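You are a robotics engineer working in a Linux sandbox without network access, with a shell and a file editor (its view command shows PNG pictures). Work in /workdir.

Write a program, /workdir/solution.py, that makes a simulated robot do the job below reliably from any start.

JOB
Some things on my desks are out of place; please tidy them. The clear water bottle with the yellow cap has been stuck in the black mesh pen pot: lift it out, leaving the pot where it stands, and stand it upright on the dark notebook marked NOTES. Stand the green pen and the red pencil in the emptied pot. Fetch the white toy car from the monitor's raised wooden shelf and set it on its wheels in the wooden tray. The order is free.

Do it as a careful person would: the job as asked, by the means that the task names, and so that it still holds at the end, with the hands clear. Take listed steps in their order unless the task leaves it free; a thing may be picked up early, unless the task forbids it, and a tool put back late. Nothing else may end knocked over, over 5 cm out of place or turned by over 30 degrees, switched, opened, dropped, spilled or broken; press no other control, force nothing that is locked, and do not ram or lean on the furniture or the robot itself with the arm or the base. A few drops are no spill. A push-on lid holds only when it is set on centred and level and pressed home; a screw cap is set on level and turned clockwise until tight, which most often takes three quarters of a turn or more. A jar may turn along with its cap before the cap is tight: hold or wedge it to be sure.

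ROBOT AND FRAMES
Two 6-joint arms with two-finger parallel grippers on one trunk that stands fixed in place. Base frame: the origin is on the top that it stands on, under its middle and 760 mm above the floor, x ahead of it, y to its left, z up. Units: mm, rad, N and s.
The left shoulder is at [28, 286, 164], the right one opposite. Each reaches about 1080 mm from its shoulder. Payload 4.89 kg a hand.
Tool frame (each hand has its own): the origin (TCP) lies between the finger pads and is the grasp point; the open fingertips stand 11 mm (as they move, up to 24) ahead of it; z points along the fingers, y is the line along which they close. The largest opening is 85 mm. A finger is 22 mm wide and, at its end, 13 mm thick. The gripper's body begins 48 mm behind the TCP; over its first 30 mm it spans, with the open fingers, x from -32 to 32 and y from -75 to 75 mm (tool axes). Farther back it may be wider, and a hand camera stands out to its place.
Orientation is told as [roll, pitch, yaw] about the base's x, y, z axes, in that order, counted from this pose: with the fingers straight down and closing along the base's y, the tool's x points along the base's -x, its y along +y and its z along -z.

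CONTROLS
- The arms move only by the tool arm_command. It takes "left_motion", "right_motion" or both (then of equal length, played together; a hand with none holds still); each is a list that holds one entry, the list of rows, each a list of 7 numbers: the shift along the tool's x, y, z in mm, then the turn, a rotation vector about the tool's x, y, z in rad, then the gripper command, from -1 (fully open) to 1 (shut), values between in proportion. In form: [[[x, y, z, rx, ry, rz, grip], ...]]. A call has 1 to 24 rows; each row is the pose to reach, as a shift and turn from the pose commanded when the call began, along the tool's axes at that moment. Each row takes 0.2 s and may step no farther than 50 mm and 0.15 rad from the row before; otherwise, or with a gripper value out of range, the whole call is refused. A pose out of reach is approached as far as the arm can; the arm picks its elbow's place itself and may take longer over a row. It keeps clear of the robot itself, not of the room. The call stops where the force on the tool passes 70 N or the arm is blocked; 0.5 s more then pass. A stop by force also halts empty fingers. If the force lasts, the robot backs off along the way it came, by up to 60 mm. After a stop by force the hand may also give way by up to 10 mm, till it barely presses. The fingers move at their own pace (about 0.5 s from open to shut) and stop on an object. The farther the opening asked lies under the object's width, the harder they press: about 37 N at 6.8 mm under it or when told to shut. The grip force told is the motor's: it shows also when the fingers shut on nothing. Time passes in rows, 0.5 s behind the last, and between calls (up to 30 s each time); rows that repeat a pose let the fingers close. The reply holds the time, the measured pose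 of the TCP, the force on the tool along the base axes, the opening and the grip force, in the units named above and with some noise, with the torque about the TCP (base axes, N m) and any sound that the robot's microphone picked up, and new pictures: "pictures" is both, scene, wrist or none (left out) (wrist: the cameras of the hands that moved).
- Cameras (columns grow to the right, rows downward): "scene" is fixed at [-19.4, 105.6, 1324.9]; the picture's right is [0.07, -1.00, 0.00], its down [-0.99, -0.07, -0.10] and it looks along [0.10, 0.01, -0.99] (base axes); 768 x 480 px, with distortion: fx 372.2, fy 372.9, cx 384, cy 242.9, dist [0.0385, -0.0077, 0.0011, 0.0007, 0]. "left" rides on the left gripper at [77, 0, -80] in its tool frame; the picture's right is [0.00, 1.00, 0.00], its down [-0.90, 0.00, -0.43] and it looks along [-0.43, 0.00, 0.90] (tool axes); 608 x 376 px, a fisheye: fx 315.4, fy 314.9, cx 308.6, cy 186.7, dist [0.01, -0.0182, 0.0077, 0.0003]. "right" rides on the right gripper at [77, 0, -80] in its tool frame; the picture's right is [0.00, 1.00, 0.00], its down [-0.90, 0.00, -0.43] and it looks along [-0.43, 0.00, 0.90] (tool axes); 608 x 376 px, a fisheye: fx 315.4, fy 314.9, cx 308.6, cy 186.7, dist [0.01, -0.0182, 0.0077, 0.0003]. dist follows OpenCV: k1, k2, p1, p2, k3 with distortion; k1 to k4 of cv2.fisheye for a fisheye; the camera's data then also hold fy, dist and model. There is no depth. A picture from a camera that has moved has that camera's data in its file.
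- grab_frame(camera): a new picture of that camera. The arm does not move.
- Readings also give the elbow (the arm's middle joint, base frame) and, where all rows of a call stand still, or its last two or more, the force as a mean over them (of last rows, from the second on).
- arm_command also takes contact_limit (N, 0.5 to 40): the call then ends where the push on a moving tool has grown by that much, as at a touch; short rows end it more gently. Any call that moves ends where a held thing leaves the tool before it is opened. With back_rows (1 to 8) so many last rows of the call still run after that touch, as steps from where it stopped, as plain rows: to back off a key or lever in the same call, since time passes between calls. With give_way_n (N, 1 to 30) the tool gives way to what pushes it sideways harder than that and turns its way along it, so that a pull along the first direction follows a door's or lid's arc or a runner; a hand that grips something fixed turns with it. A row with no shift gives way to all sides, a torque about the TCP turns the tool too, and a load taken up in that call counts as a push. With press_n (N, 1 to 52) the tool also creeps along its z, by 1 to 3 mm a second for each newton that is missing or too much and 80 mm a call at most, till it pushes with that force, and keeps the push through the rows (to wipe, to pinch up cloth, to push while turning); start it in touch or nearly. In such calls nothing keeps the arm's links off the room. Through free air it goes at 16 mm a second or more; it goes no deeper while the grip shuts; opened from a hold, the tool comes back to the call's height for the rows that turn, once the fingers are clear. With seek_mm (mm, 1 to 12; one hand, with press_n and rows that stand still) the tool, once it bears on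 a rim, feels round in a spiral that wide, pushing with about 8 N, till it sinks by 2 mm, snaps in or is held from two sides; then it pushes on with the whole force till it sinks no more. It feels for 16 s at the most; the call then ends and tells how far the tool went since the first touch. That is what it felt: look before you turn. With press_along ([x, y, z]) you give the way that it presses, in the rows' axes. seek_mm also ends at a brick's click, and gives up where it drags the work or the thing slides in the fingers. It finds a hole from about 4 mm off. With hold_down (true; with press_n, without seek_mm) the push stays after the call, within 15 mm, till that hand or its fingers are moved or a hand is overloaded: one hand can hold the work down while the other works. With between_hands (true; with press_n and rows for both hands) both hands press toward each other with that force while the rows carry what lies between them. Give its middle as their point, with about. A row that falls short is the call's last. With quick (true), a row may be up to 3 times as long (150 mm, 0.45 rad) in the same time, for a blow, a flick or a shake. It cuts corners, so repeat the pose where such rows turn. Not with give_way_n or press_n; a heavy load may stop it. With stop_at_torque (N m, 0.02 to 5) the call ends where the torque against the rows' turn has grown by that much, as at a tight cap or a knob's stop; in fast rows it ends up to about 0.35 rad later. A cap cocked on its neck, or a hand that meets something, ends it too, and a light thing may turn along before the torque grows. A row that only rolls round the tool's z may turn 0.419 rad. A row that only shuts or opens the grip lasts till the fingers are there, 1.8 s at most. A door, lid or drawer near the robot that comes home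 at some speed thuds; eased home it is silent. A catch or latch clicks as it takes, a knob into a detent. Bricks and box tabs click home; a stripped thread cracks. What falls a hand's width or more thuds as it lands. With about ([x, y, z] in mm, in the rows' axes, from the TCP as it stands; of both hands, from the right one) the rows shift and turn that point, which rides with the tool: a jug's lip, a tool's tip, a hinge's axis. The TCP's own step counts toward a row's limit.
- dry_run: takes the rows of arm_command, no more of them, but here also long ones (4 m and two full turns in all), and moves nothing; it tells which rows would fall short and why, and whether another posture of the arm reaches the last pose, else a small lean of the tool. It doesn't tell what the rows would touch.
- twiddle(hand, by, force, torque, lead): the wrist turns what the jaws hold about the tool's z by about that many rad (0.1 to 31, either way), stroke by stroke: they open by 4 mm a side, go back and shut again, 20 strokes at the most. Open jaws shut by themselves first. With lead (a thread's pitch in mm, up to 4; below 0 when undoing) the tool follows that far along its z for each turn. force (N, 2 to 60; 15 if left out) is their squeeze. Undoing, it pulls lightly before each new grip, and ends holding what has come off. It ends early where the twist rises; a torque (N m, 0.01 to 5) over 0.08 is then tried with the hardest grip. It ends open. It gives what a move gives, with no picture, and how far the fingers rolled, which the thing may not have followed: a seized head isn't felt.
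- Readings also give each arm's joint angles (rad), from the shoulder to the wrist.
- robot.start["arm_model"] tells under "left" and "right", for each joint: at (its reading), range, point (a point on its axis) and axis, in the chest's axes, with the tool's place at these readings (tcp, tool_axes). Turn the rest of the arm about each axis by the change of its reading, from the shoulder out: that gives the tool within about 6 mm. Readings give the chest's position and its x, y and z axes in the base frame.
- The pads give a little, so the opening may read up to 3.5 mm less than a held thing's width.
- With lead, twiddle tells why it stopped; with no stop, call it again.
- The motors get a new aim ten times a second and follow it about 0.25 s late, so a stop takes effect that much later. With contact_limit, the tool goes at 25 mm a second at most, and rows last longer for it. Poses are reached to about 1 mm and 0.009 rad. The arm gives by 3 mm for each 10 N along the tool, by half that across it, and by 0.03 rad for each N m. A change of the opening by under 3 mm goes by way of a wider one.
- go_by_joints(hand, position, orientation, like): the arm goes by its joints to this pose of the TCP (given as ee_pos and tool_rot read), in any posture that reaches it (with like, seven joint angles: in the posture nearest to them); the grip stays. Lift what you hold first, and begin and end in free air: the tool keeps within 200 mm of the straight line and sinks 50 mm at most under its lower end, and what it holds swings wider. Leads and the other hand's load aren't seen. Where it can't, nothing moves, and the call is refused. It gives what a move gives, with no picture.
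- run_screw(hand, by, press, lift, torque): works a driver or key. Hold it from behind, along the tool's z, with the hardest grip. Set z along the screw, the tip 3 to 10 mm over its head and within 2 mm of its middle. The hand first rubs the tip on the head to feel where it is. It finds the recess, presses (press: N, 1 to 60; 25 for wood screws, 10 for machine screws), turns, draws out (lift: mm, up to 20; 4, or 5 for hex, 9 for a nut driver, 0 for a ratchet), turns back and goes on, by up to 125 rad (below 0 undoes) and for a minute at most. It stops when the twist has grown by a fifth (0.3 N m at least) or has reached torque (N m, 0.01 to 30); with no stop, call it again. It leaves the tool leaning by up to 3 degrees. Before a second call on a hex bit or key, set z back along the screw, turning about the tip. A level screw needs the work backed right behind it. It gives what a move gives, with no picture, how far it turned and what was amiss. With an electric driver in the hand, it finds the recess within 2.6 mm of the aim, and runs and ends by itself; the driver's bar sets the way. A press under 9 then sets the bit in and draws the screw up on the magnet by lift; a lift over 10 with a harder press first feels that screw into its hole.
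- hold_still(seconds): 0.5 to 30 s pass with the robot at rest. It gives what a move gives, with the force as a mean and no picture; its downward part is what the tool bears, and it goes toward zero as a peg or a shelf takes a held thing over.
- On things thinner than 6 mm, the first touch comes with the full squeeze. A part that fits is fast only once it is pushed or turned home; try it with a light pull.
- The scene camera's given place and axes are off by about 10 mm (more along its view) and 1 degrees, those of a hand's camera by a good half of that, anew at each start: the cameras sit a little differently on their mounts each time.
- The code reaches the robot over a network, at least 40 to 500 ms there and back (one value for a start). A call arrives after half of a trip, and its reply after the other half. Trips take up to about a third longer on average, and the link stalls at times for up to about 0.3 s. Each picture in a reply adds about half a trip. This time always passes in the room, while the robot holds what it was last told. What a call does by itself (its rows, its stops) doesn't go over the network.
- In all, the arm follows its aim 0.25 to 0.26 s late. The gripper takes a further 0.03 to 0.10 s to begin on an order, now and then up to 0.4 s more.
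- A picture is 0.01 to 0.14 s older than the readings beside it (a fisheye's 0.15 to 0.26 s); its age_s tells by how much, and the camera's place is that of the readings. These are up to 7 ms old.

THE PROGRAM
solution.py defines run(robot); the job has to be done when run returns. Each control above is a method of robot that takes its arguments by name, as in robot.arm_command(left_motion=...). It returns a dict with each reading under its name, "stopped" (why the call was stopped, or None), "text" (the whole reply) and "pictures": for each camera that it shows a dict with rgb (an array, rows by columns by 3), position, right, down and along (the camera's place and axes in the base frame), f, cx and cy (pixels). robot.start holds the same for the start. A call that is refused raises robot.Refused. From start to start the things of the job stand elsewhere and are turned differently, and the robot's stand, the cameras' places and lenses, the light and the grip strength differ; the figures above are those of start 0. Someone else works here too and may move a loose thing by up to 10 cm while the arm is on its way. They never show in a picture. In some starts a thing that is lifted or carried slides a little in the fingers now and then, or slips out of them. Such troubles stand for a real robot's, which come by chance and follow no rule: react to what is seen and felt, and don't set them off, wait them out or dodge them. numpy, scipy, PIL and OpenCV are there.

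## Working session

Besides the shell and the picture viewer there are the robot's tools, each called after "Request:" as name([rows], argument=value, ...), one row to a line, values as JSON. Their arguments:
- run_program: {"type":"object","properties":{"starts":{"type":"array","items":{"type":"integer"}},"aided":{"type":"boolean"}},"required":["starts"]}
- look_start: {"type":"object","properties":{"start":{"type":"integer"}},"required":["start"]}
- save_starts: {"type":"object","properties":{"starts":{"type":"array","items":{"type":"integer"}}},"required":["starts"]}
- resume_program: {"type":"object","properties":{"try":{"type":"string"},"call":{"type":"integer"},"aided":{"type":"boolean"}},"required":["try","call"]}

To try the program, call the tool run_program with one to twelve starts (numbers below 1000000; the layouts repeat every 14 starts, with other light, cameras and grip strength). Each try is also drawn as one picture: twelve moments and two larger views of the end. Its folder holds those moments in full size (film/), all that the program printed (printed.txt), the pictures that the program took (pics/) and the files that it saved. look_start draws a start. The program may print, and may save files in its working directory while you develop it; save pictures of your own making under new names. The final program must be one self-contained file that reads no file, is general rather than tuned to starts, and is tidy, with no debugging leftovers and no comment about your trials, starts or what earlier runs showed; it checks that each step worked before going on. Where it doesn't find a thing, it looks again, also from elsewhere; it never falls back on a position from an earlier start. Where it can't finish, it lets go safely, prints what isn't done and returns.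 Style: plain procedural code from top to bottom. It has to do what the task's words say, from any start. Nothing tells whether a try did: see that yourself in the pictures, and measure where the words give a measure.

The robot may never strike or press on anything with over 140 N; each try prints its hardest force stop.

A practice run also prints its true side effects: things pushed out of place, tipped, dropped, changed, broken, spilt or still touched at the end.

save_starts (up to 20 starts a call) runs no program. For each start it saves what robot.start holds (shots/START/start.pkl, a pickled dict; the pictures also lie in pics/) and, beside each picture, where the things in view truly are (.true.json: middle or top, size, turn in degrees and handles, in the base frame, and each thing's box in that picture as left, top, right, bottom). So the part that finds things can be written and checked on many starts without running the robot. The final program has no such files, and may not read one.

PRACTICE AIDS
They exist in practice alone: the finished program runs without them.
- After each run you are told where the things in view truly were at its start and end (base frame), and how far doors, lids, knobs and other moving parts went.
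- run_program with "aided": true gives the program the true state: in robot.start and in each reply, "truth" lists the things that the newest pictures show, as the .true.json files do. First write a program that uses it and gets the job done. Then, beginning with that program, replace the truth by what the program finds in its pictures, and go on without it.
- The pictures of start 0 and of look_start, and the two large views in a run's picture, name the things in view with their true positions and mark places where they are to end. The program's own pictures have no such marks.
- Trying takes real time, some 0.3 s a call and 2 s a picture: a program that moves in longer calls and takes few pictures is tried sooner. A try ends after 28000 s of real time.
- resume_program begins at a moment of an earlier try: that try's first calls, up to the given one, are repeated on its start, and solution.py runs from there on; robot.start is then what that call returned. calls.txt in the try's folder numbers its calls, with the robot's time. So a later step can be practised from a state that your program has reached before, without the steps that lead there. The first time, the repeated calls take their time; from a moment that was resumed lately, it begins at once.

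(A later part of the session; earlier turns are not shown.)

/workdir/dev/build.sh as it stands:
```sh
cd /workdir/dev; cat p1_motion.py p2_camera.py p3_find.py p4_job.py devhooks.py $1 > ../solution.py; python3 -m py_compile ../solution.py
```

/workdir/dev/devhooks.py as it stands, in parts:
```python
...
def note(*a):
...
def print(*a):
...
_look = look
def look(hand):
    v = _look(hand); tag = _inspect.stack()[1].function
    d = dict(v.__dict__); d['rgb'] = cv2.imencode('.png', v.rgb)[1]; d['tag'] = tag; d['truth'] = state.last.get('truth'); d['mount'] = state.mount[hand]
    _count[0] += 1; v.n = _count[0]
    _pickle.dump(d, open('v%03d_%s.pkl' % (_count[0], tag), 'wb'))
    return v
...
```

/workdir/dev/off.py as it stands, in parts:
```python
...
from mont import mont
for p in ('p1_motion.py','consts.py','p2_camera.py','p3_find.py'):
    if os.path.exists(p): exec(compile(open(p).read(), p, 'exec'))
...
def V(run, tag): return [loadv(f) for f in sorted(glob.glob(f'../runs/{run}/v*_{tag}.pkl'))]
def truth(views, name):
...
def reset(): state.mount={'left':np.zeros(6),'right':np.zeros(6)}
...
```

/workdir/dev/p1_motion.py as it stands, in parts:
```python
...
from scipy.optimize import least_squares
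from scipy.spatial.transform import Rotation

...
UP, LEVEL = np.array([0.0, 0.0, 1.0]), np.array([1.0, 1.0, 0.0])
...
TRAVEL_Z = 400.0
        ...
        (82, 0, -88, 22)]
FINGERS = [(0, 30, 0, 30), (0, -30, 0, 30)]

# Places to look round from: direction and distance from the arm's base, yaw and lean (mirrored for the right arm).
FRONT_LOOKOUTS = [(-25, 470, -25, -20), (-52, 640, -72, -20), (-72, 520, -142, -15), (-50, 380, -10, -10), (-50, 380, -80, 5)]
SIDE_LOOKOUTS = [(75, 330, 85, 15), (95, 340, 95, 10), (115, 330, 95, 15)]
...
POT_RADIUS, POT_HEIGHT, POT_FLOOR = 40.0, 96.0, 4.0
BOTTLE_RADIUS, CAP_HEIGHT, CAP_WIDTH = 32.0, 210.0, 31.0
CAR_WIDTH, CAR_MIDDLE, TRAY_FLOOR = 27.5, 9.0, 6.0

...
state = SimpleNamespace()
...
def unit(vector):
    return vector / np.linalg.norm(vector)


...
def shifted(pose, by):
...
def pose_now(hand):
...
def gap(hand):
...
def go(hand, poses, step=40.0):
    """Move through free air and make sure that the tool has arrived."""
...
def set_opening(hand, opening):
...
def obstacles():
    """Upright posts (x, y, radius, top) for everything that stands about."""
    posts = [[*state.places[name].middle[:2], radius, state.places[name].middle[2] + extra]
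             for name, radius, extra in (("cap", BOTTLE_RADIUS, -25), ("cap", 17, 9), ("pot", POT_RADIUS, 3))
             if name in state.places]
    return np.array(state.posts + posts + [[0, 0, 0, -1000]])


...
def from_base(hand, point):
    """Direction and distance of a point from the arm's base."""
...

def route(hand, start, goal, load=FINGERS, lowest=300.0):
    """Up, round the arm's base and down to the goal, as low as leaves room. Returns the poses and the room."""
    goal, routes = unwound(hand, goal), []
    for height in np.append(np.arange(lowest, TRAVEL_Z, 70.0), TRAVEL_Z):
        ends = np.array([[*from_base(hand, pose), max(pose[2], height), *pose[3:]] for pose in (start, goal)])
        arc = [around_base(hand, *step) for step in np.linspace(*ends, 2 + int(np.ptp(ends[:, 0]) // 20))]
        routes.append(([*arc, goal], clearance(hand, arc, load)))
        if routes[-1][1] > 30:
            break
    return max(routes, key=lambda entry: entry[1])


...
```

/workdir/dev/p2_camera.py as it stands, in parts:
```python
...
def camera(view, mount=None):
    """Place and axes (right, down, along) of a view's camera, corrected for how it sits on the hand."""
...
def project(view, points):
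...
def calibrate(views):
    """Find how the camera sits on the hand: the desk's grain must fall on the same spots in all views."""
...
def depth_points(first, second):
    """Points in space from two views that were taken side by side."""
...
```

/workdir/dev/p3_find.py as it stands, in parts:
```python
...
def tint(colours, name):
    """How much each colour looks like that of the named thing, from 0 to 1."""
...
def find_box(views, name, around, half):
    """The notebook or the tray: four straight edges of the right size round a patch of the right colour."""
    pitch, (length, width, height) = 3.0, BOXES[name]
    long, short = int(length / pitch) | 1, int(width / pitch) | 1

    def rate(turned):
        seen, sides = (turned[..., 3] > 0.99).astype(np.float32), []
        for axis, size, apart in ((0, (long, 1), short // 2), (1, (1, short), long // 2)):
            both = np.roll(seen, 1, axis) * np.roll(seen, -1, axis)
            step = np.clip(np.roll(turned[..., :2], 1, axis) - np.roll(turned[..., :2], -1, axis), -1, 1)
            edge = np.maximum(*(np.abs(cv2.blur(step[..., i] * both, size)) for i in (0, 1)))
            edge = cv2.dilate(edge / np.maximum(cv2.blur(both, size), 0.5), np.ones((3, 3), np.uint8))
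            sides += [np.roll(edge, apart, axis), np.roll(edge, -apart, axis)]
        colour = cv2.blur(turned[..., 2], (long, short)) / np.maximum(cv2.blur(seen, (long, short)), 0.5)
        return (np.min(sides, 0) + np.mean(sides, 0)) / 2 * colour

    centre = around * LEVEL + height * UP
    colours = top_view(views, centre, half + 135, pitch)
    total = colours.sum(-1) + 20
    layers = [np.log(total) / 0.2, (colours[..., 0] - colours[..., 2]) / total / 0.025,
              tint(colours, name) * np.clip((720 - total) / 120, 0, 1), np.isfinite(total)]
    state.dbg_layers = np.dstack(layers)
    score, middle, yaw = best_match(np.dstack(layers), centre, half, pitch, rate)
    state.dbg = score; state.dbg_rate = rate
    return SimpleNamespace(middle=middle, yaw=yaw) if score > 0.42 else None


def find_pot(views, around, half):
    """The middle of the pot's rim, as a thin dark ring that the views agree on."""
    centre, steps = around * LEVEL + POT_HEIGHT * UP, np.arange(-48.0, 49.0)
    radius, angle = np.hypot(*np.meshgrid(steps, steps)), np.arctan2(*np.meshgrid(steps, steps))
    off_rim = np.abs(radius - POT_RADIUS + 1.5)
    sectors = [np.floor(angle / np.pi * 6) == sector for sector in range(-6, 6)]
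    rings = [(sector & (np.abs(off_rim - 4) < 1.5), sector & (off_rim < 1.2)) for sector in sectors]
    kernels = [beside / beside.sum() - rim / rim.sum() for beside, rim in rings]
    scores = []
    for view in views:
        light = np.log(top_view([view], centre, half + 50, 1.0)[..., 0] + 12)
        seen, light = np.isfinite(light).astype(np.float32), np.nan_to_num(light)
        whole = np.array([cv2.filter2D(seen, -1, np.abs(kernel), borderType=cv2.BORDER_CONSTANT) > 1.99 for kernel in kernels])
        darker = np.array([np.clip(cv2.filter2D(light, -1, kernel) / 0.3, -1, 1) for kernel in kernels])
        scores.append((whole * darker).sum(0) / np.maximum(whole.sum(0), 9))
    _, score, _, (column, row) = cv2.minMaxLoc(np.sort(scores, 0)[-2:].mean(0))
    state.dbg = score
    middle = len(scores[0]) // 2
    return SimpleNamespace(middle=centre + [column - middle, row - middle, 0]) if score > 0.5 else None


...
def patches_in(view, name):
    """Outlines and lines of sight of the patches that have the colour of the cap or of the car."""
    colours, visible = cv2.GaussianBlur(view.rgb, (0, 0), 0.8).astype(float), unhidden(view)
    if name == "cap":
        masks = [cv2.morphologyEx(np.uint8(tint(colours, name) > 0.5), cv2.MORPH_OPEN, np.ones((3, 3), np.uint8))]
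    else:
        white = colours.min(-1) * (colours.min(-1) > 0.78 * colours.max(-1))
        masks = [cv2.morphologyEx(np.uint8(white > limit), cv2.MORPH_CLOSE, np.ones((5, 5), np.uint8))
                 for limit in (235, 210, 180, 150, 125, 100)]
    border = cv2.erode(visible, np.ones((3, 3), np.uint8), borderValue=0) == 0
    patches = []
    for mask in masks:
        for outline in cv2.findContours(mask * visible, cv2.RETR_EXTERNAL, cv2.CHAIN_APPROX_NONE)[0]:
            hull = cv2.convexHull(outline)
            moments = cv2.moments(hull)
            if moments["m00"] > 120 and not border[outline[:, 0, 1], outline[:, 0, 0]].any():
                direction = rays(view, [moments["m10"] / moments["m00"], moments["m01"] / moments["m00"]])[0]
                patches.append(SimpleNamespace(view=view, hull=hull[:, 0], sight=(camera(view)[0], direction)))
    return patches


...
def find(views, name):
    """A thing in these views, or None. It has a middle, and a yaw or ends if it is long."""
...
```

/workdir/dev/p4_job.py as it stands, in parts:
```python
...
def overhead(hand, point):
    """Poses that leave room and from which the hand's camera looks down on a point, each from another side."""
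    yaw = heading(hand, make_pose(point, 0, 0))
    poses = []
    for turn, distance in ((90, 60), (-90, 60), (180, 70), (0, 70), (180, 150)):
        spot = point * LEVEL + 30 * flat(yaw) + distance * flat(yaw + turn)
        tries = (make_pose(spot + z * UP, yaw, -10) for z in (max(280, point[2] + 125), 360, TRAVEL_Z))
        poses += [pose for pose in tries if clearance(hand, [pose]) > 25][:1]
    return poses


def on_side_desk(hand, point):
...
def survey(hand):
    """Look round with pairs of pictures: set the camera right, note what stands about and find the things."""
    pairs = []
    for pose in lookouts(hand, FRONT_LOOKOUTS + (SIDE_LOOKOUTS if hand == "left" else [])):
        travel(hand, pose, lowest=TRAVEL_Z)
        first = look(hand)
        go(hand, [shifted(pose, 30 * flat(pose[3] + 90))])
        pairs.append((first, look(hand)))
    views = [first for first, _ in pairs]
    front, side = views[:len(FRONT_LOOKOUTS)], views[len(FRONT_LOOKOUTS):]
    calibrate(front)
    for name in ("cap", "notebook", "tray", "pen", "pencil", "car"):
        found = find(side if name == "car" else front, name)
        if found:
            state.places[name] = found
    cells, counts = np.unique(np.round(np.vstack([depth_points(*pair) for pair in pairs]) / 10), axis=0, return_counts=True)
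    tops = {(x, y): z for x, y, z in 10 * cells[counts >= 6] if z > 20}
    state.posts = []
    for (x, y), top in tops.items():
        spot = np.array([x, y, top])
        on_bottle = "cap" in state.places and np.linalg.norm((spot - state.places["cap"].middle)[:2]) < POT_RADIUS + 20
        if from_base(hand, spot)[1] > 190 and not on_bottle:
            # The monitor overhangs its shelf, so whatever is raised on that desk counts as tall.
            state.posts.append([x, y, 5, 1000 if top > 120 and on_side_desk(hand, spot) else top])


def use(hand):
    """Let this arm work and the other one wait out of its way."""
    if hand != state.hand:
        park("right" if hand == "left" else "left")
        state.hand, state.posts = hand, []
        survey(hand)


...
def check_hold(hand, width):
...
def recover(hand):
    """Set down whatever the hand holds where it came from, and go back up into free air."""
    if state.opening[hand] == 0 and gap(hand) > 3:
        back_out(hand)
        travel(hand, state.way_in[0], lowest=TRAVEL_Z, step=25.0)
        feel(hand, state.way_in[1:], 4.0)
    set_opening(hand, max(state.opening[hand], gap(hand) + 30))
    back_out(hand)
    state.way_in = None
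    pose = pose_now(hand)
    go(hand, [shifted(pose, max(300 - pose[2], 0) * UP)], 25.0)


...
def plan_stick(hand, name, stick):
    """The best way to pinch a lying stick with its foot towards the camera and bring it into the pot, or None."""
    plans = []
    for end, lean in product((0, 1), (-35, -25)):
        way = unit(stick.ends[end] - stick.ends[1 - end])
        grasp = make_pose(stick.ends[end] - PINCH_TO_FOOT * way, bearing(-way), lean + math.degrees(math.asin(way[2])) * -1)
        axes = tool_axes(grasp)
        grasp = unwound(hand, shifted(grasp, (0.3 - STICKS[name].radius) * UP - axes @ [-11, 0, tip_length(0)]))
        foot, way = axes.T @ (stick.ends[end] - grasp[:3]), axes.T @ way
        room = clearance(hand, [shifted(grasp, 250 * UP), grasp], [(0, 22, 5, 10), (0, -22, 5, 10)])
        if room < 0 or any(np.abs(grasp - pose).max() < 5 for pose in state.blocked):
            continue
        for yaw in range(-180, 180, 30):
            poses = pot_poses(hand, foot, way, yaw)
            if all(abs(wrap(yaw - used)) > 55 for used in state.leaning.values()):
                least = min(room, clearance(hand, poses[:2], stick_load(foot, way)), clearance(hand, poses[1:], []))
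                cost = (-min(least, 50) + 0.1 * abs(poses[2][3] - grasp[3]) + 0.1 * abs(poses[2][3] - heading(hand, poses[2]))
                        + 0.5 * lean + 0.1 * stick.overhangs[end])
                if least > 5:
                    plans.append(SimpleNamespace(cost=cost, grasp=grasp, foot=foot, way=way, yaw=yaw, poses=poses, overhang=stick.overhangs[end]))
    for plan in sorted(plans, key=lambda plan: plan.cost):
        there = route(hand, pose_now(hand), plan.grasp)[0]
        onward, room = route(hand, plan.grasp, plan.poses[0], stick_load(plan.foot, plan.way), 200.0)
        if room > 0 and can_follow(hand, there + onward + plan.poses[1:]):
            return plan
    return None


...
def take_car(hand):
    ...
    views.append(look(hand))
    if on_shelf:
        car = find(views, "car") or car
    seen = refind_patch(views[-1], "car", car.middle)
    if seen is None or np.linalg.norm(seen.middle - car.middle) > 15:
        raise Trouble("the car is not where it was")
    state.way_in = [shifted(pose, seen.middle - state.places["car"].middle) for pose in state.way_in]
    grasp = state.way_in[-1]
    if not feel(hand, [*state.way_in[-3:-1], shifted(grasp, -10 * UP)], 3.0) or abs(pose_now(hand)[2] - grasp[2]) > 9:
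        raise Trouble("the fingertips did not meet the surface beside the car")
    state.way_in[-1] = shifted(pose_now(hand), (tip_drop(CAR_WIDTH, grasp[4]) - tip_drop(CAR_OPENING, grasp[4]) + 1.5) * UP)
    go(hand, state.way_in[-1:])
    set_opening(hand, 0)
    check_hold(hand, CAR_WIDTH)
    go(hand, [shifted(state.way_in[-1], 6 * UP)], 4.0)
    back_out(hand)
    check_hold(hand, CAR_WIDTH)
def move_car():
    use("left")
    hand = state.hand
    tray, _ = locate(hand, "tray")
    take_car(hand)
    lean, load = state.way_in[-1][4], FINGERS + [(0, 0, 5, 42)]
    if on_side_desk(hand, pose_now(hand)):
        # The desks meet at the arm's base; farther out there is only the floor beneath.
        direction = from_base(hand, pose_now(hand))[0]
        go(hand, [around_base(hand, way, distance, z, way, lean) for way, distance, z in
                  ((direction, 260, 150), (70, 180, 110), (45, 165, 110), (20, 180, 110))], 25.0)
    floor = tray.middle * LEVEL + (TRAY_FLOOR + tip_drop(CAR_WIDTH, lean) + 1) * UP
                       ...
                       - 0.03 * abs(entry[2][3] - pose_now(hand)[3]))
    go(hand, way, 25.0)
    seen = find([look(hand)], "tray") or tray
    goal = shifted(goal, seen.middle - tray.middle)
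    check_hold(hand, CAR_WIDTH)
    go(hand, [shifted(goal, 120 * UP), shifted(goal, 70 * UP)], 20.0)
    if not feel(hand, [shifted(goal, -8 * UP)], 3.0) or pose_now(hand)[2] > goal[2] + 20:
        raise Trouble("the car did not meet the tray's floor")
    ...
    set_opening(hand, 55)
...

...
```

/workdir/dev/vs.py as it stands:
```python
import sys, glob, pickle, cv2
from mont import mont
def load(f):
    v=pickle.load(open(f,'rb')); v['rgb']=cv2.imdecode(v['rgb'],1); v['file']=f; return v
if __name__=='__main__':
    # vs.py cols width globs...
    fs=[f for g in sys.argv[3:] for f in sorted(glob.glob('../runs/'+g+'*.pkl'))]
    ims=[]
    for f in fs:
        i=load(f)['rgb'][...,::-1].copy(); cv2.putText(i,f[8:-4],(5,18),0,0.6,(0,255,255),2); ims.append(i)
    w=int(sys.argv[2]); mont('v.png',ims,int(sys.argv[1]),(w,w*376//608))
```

View /workdir/runs/020_start13/film.png

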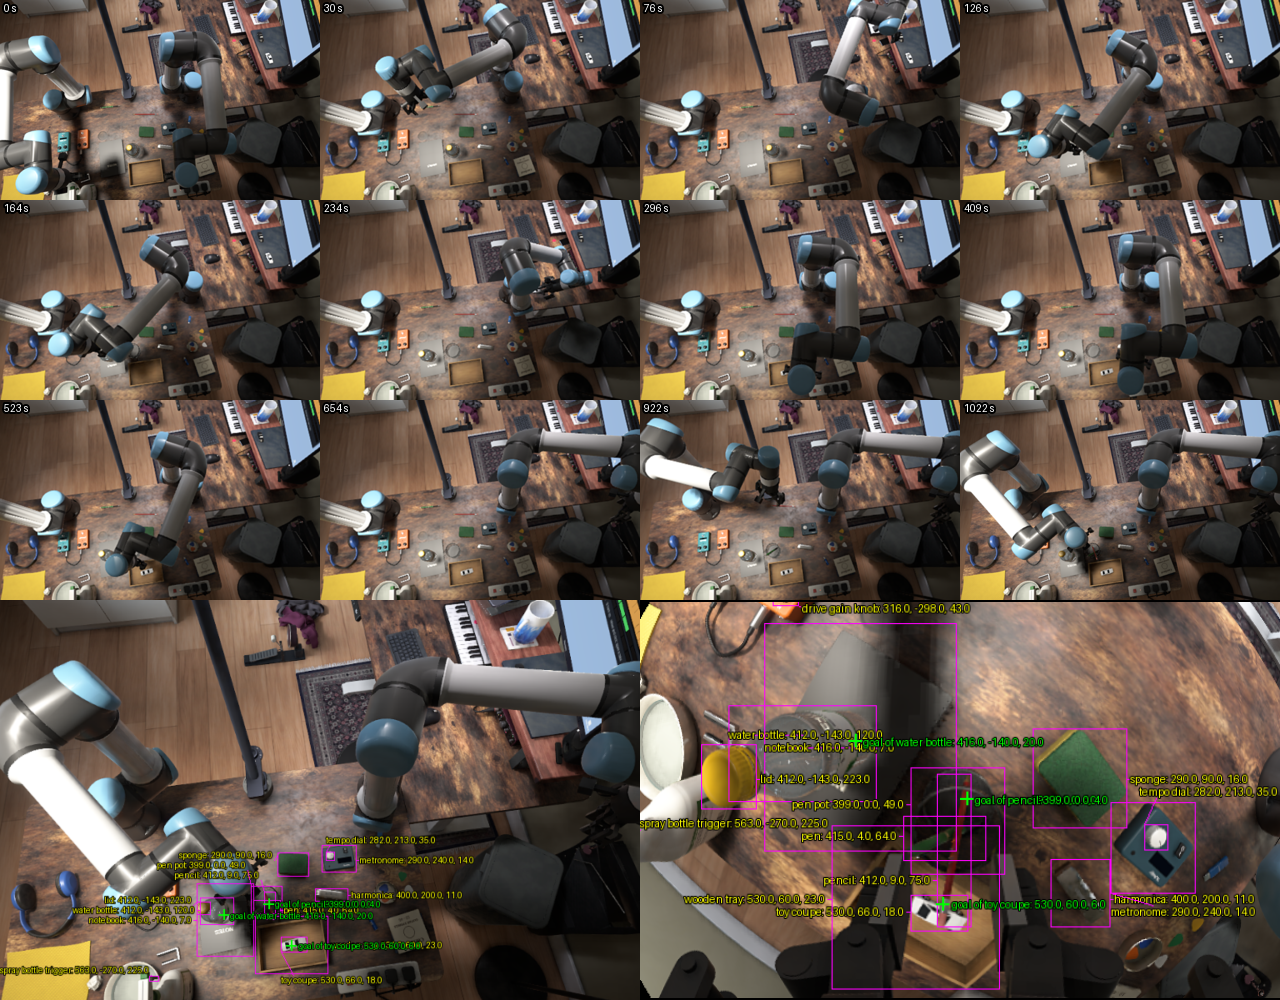

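```bash
cd /workdir/dev; cut -c1-210 ../runs/020_start13/log.txt | awk '!/ dry / || c++<4' | tail -n +121 | grep -v "find \(cap\|note\|tray\|car\)" ; cat > pm.py <<'E'
import sys,pickle,cv2,numpy as np
def draw(posts):
    im=np.zeros((1000,700,3),np.uint8)
    for x,y,r,top in posts:
        c=cv2.applyColorMap(np.uint8([[min(top,400)/400*255]]),cv2.COLORMAP_JET)[0,0].tolist() if top<900 else (255,255,255)
        u,v=int((x+500)/2),int((1200-y)/2)
        cv2.rectangle(im,(u-2,v-2),(u+2,v+2),c,-1)
    for x in range(-400,900,200): cv2.putText(im,str(x),((x+500)//2-10,995),0,.4,(200,200,200)); im[:,(x+500)//2]|=40
    for y in range(-600,1200,200): cv2.putText(im,str(y),(0,(1200-y)//2),0,.4,(200,200,200)); im[(1200-y)//2]|=40
    return im
if __name__=='__main__':
    cv2.imwrite('v.png',np.hstack([draw(pickle.load(open('../runs/'+f,'rb'))) for f in sys.argv[1:]]))
E
python3 pm.py 020_start13/posts_left.pkl 020_start13/posts_right.pkl
```

```text
462 854.0 !! pencil: the fingers are 0 mm apart and do not hold it as they should
463 855.9 set_opening 30.3 29.9 [163.   73.   28.9 -97.5 -24.9]
471 868.7 find pot [127, 128] [400.    1.2  96. ] err [ 1.   0.2 47. ] 0.5597639878590902
477 879.2 find pencil [129, 130] None 1.0
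480 883.5 find pencil [129, 130, 131] [103.8  86.    4. ] err [-0.2  0.   0. ] (13.0, 24.0) (array([7.24559006, 3.59999812]), 2, array([0.1, 3. ], dtype=float32))
480 883.5 plan_stick left pencil None
513 940.9 calibrate (np.int64(906), np.float64(0.5892905969501643)) [-8.000e-03 -1.300e-02 -2.000e-03  5.124e+00 -2.071e+00  6.021e+00]
513 940.9 find pen [132, 134, 136, 138, 140] [399.6  -2.8  60.4] err [-3.4  0.2 -1.6] (9.0, 51.0) (array([109.47007538,  44.32467985]), 3, array([1.1, 1.5], dtype=float32))
513 940.9 find pencil [132, 134, 136, 138, 140] [106.6  87.4   4. ] err [2.6 1.4 0. ] (13.0, 24.0) (array([7.17704327, 4.50026657]), 3, array([2.3, 3.5], dtype=float32))
513 940.9 survey 1535
519 964.5 find pencil [142, 143] [104.9  87.3   4. ] err [0.9 1.3 0. ] (13.0, 24.0) (array([0.0950792 , 3.10296424]), 2, array([2.9, 5.1], dtype=float32))
520 964.5 plan_stick right pencil [110. 111.  27.  79. -25.] 30 13.0 -19
521 968.1 set_opening 36 36.5 [172.5  94.8 278.8  69.7 -10. ]
524 972.3 barrel_end 144 97.0
526 978.0 set_opening 0 7.8 [109.3 112.1  26.8  79.  -25.1]
528 979.3 barrel_end 145 99.0
532 987.5 find pot [146] None 0.45645295249091256
535 993.3 barrel_end 147 93.0
535 993.3 hanging_stick [85.5 -0.  80.3] 32 planned [90.3 -0.  67.4] truth (89, [134.0, 305.0], 'est foot z', array([392.2,   5.2, 134.5]))
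538 1004.0 stop stopped in row 15 (right hand): the force on the tool changed by as much as was asked; the [397.2, 8.6, 121.0] [0.0, -0.9, 0.9]
539 1005.7 set_opening 30 29.9 [397.1   7.3 120.9  30.1  43.7]
549 1020.9 find pot [148, 149, 150] [400.8  -1.6  96. ] err [ 1.8 -1.6 47. ] 0.66521950562795
549 1020.9 stands_in_pot pencil True [1. 1. 1. 1. 1. 1.]
```

View /workdir/dev/v.png

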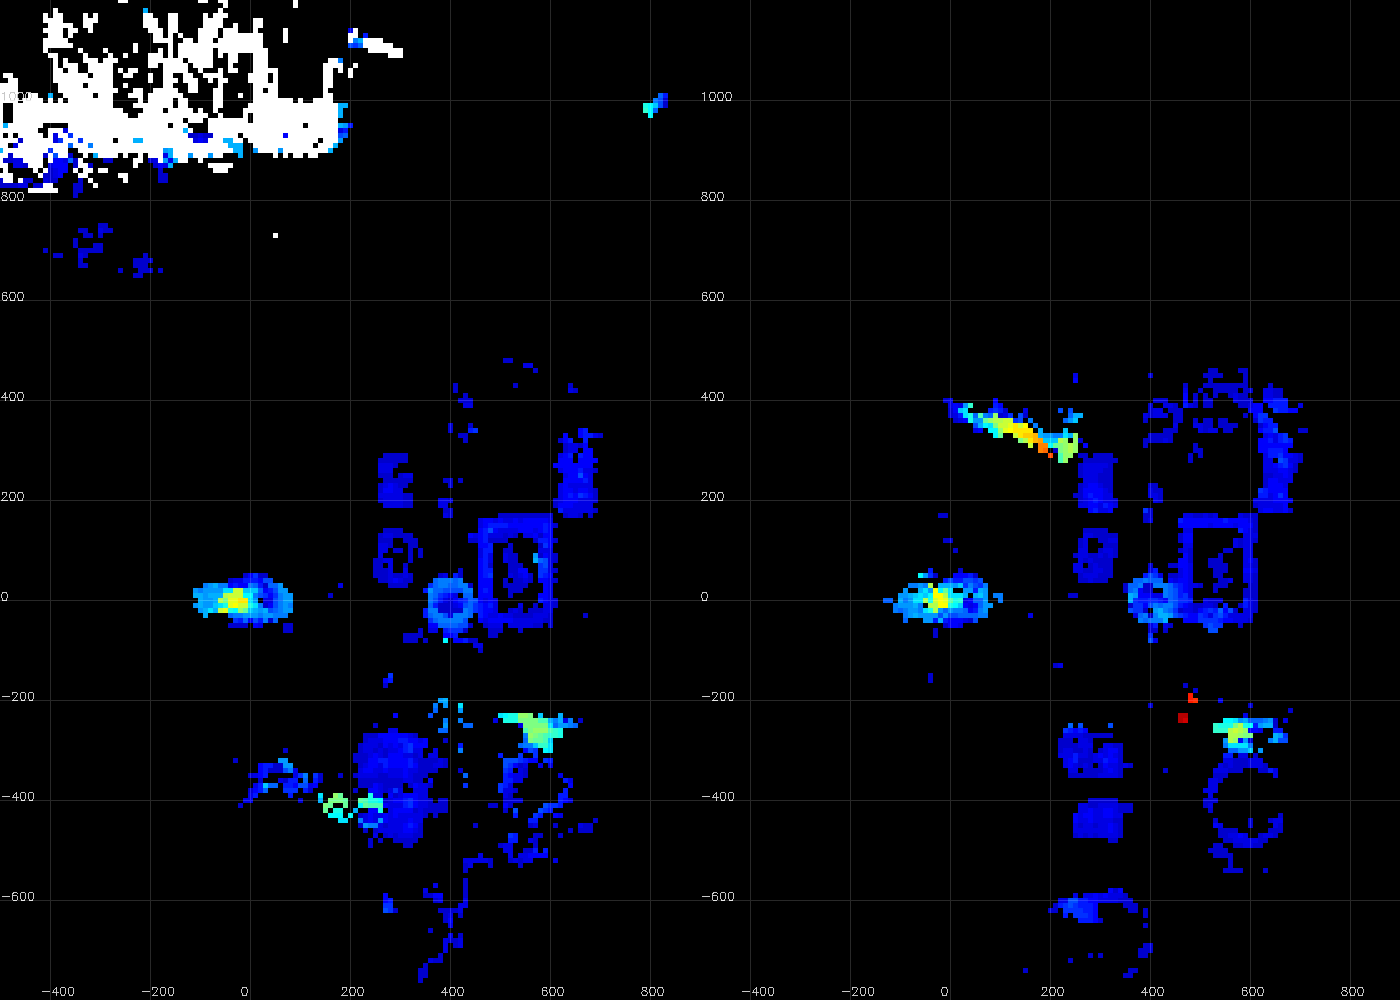

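```bash
cd /workdir/dev; python3 vs.py 4 456 '020_start13/v02[2-5]' '020_start13/v029' '020_start13/v03[2-6]' '020_start13/v12[34]' '020_start13/v14[4-7]'
```

```text
(no output)
```

View /workdir/dev/v.png

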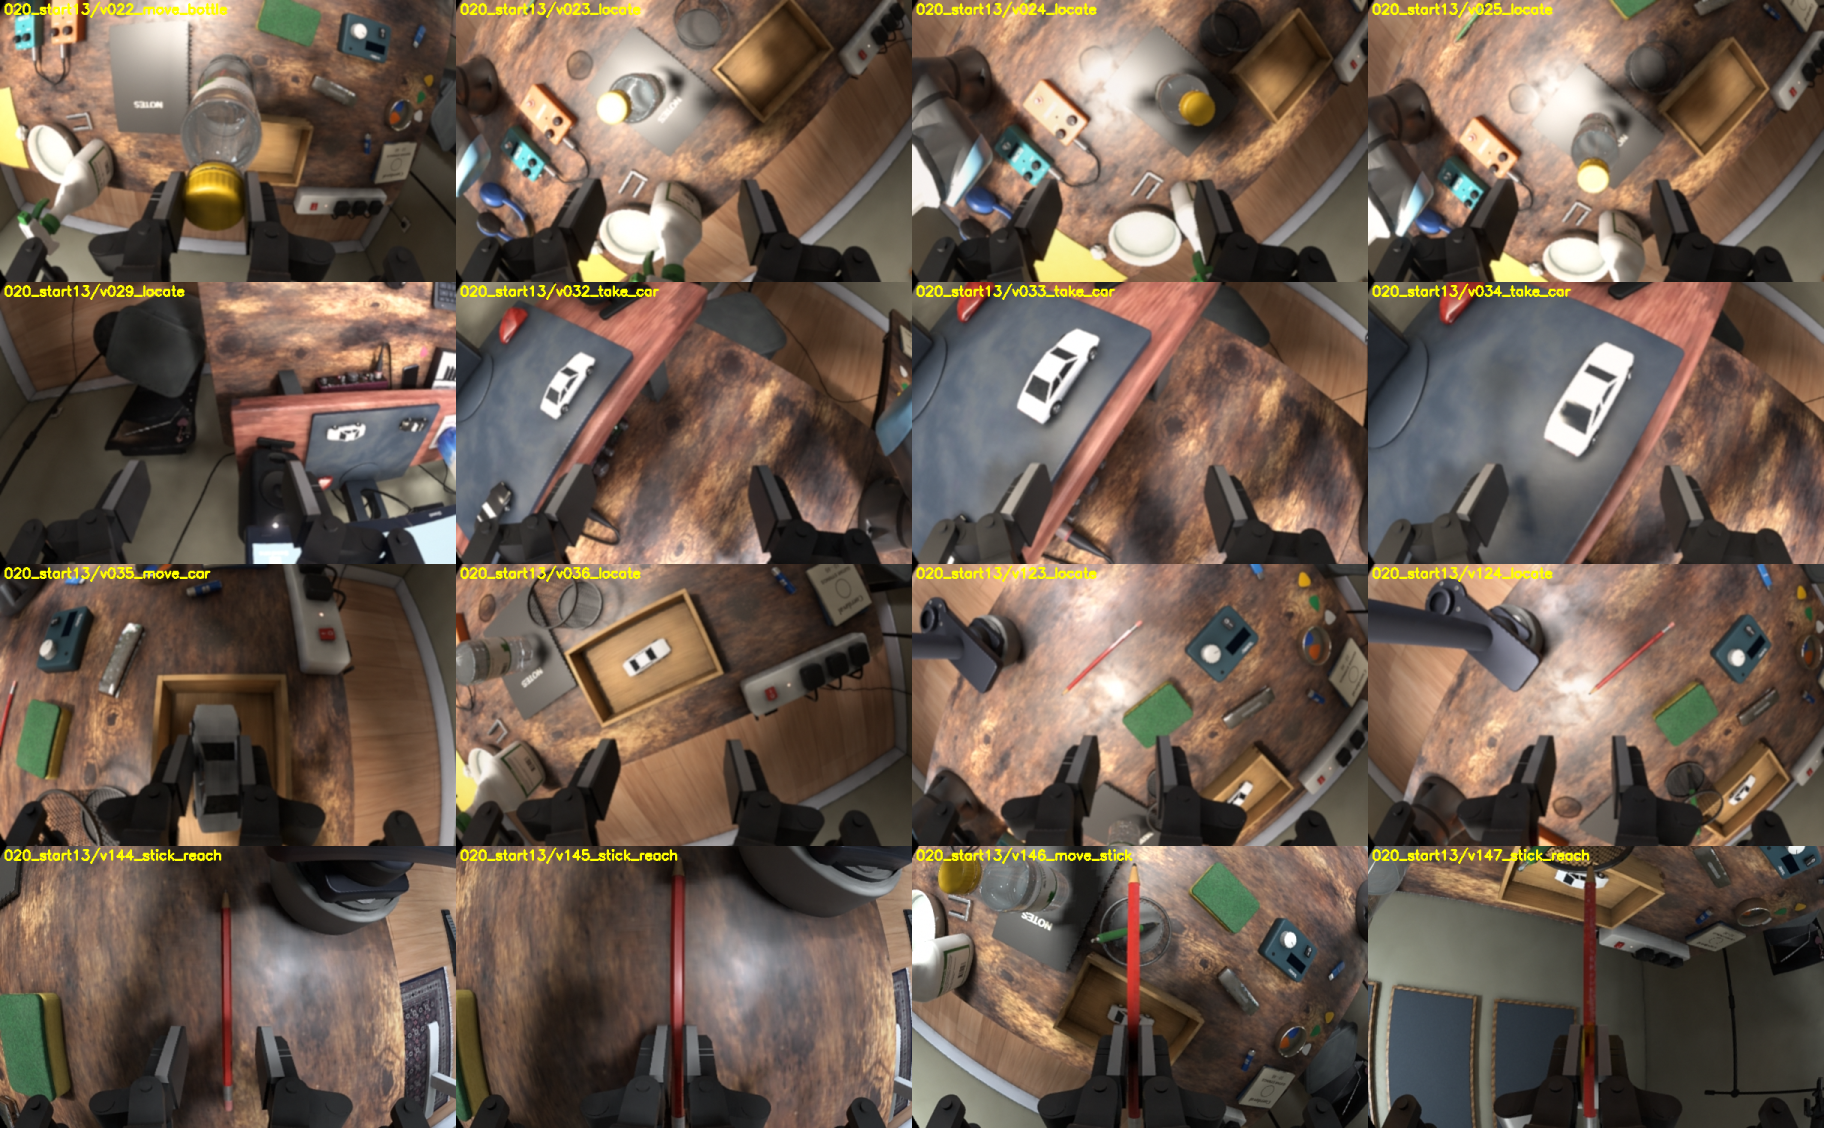

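```bash
cd /workdir/dev; cat >> p2_camera.py <<'E'


def solid_points(pairs):
    """Points on things above the desk, 10 mm apart, that more views see than see through."""
    clouds = [depth_points(*pair) for pair in pairs]
    cells, counts = np.unique(np.round(np.vstack(clouds) / 10), axis=0, return_counts=True)
    points, votes = 10 * cells[(counts >= 6) & (cells[:, 2] > 2)], 0
    for (view, _), cloud in zip(pairs, clouds):
        nearest, place = np.full((110, 170), np.inf), camera(view)[0]
        cloud_bins, bins = (tuple(np.clip(project(view, some)[:, ::-1] // 4 + 4, 0, (109, 169)).astype(int).T) for some in (cloud, points))
        np.minimum.at(nearest, cloud_bins, np.linalg.norm(cloud - place, axis=1))
        beyond = nearest[bins] / np.linalg.norm(points - place, axis=1) - 1
        votes += (np.abs(beyond) < 0.04) * 1 - ((beyond >= 0.04) & np.isfinite(beyond))
    return points[votes > 0]
E
python3 - <<'E'
s=open('p3_find.py').read()
s=s.replace('''        masks = [cv2.morphologyEx(np.uint8(tint(colours, name) > 0.5), cv2.MORPH_OPEN, np.ones((3, 3), np.uint8))]
''','''        yellow = tint(colours, name)
        masks = [cv2.morphologyEx(np.uint8(mask), cv2.MORPH_OPEN, np.ones((3, 3), np.uint8))
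                 for mask in (yellow > 0.5, (yellow > 0.3) | (colours[..., :2].min(-1) > 240))]
''')
open('p3_find.py','w').write(s)
E
cat > t_cloud.py <<'E'
from off import *
from pm import draw
run=sys.argv[1]; vs=V(run,'survey'); 
groups=[]; 
for v in vs:
    n=int(v.file.split('/v')[-1][:3])
    if groups and n==groups[-1][-1].n+1: groups[-1].append(v)
    else: groups.append([v])
    v.n=n
ims=[]
for g in groups[:int(sys.argv[2])]:
    reset(); calibrate(g[:10:2]); t0=time.time()
    P=solid_points(list(zip(g[::2],g[1::2])))
    tops={(x,y):z for x,y,z in P}
    print(len(P),len(tops),time.time()-t0)
    ims.append(draw([[x,y,5,t] for (x,y),t in tops.items()])[100:950,100:650])
    c=find(g[:10:2],'cap'); print(c)
cv2.imwrite('v.png',np.hstack(ims))
L=V(run,'locate'); state.mount['left']=L[0].mount
L={int(v.file.split('/v')[-1][:3]):v for v in L}
print(find([L[23],L[24]],'cap'),find([L[23],L[24],L[25]],'cap'))
E
python3 t_cloud.py 020_start13 3
```

```text
6251 2817 6.172335624694824
namespace(middle=array([399.96425264,  -0.73958033, 211.98241731]))
3096 1485 3.547708511352539
namespace(middle=array([ 412.94488831, -142.32784758,  219.86440397]))
5961 2702 6.05179762840271
namespace(middle=array([ 411.63845651, -143.64784844,  218.44330657]))
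namespace(middle=array([ 412.84724957, -143.59410004,  220.66296862])) namespace(middle=array([ 413.1446924 , -143.53112565,  219.52770779]))
```

View /workdir/dev/v.png

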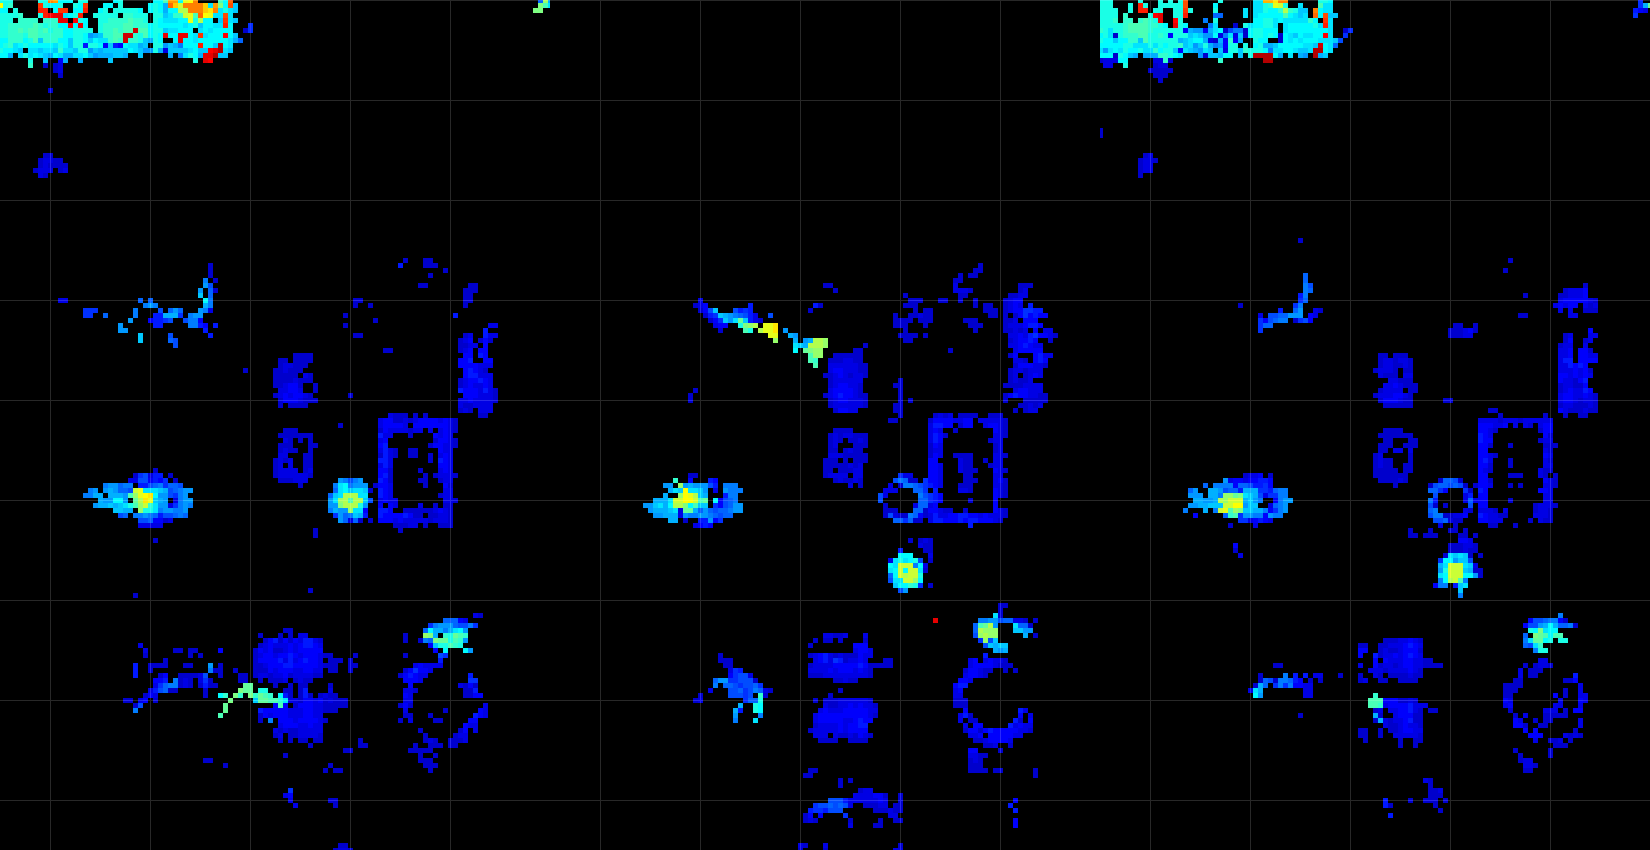

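```bash
cd /workdir/dev; cat > t.py <<'E'
from off import *
run='020_start13'
for v in V(run,'take_car')+V(run,'move_car'):
    t=truth([v],'toy coupe'); print(v.file[-22:],t['centre'],t['yaw'],t['tilt'],t['foot_top_z'],v.tool[0],(v.tool[1].T@(t['centre']-v.tool[0])).round(1),v.gap)
E
python3 t.py; sed -n 118,137p ../runs/020_start13/calls.txt | cut -c1-200
```

```text
rt13/v032_take_car.pkl [-53.0, 947.0, 167.0] 4.0 0 [159.0, 176.0] [-79.8 792.7 257.3] [  17.2 -116.9  136.8] 79.9
rt13/v033_take_car.pkl [-53.0, 947.0, 167.0] 4.0 0 [159.0, 176.0] [-95.6 860.  195.8] [ 41.8 -51.4  76.3] 79.9
rt13/v034_take_car.pkl [-53.0, 947.0, 167.0] 4.0 0 [159.0, 176.0] [-106.   918.6  186.1] [31.8  3.9 54.3] 79.9
rt13/v035_move_car.pkl [533.0, 67.0, 127.0] 92.0 14 [112.0, 141.0] [532.   61.6 152. ] [-12.8   1.   22.1] 23.8
118 212.1 s arm_command
119 213.4 s hold_still
120 213.8 s grab_frame
121 221.2 s arm_command
122 222.2 s arm_command
123 224.5 s arm_command
124 225.8 s arm_command
125 228.8 s arm_command
126 234.1 s arm_command
127 236.8 s arm_command
128 243.5 s arm_command
129 245.8 s arm_command
130 247.1 s hold_still
131 247.5 s grab_frame
132 249.9 s arm_command
133 254.0 s arm_command
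134 255.1 s arm_command
135 256.7 s arm_command
136 259.6 s arm_command
137 263.4 s arm_command
```

```bash
cd /workdir/dev; python3 - <<'E'
s=open('p1_motion.py').read()
s=s.replace('''from scipy.spatial.transform import Rotation''','''from scipy.spatial import cKDTree
from scipy.spatial.transform import Rotation''')
s=s.replace('''    return np.array(state.posts + posts + [[0, 0, 0, -1000]])''','''    return np.array([MAST, *state.posts, *posts])''')
s=s.replace('''FINGERS = [(0, 30, 0, 30), (0, -30, 0, 30)]
''','''FINGERS = [(0, 30, 0, 30), (0, -30, 0, 30)]
# The robot's camera mast between the arms: x, y, radius and top.
MAST = (-20, 0, 25, 1400)
''')
s=s.replace('27.5, 9.0, 6.0','27.0, 6.0, 6.0')
open('p1_motion.py','w').write(s)
s=open('p2_camera.py').read()
s=s.replace('''    return points[votes > 0]
''','''    points = points[votes > 0]
    return points[cKDTree(points).query_ball_point(points, 21, return_length=True) >= 6]
''')
open('p2_camera.py','w').write(s)
s=open('p3_find.py').read()
s=s.replace('if score > 0.5 else None','if score > 0.42 else None')
open('p3_find.py','w').write(s)
s=open('p4_job.py').read()
i=s.index('    cells, counts'); j=s.index('def use(')
s=s[:i]+'''    state.posts = []
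    for (x, y), top in {(x, y): z for x, y, z in solid_points(pairs)}.items():
        spot = np.array([x, y, top])
        on_bottle = "cap" in state.places and np.linalg.norm((spot - state.places["cap"].middle)[:2]) < POT_RADIUS + 20
        if top > 130:
            # A tall thing may go on beyond the pictures' edges, and the monitor overhangs its shelf.
            top += 800 if on_side_desk(hand, spot) else 80
        if from_base(hand, spot)[1] > 190 and not on_bottle:
            state.posts.append((x, y, 5, top))


'''+s[j:]
s=s.replace('for z in (max(280, point[2] + 125), 360, TRAVEL_Z))','for z in (max(320, point[2] + 125), TRAVEL_Z))')
s=s.replace('product((0, 1), (-35, -25))','product((0, 1), (-35, -25, -15))')
s=s.replace('''    seen = find([look(hand)], "tray") or tray
    goal = shifted(goal, seen.middle - tray.middle)
    check_hold(hand, CAR_WIDTH)
    go(hand, [shifted(goal, 120 * UP), shifted(goal, 70 * UP)], 20.0)
''','''    look(hand)
    go(hand, [shifted(goal, 70 * UP)], 20.0)
''')
s=s.replace('''    set_opening(hand, max(state.opening[hand], gap(hand) + 30))
''','''    if state.opening[hand] == 0:
        set_opening(hand, gap(hand) + 30)
''')
s=s.replace('shifted(grasp, -10 * UP)], 3.0) or abs(pose_now(hand)[2] - grasp[2]) > 9','shifted(grasp, -12 * UP)], 3.0) or pose_now(hand)[2] > grasp[2] + 9')
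s=s.replace('lowest=300.0','lowest=320.0')
open('p4_job.py','w').write(s)
s=open('p1_motion.py').read()
s=s.replace('lowest=300.0','lowest=320.0')
open('p1_motion.py','w').write(s)
s=open('devhooks.py').read()
s=s.replace('lowest=300.0','lowest=320.0')
s=s.replace("_TN =","np.set_printoptions(suppress=True)\n_TN =")
s=s.replace("    return v\ndef _err","""    if tag == 'move_car' and 'toy coupe' in TRUTH:
        t = TRUTH['toy coupe']; note('car in hand', (np.array(t['centre']) - v.tool[0]).round(1), t['tilt'], v.gap)
    return v\ndef _err""")
open('devhooks.py','w').write(s)
E
sh build.sh
```

```text
(no output)
```

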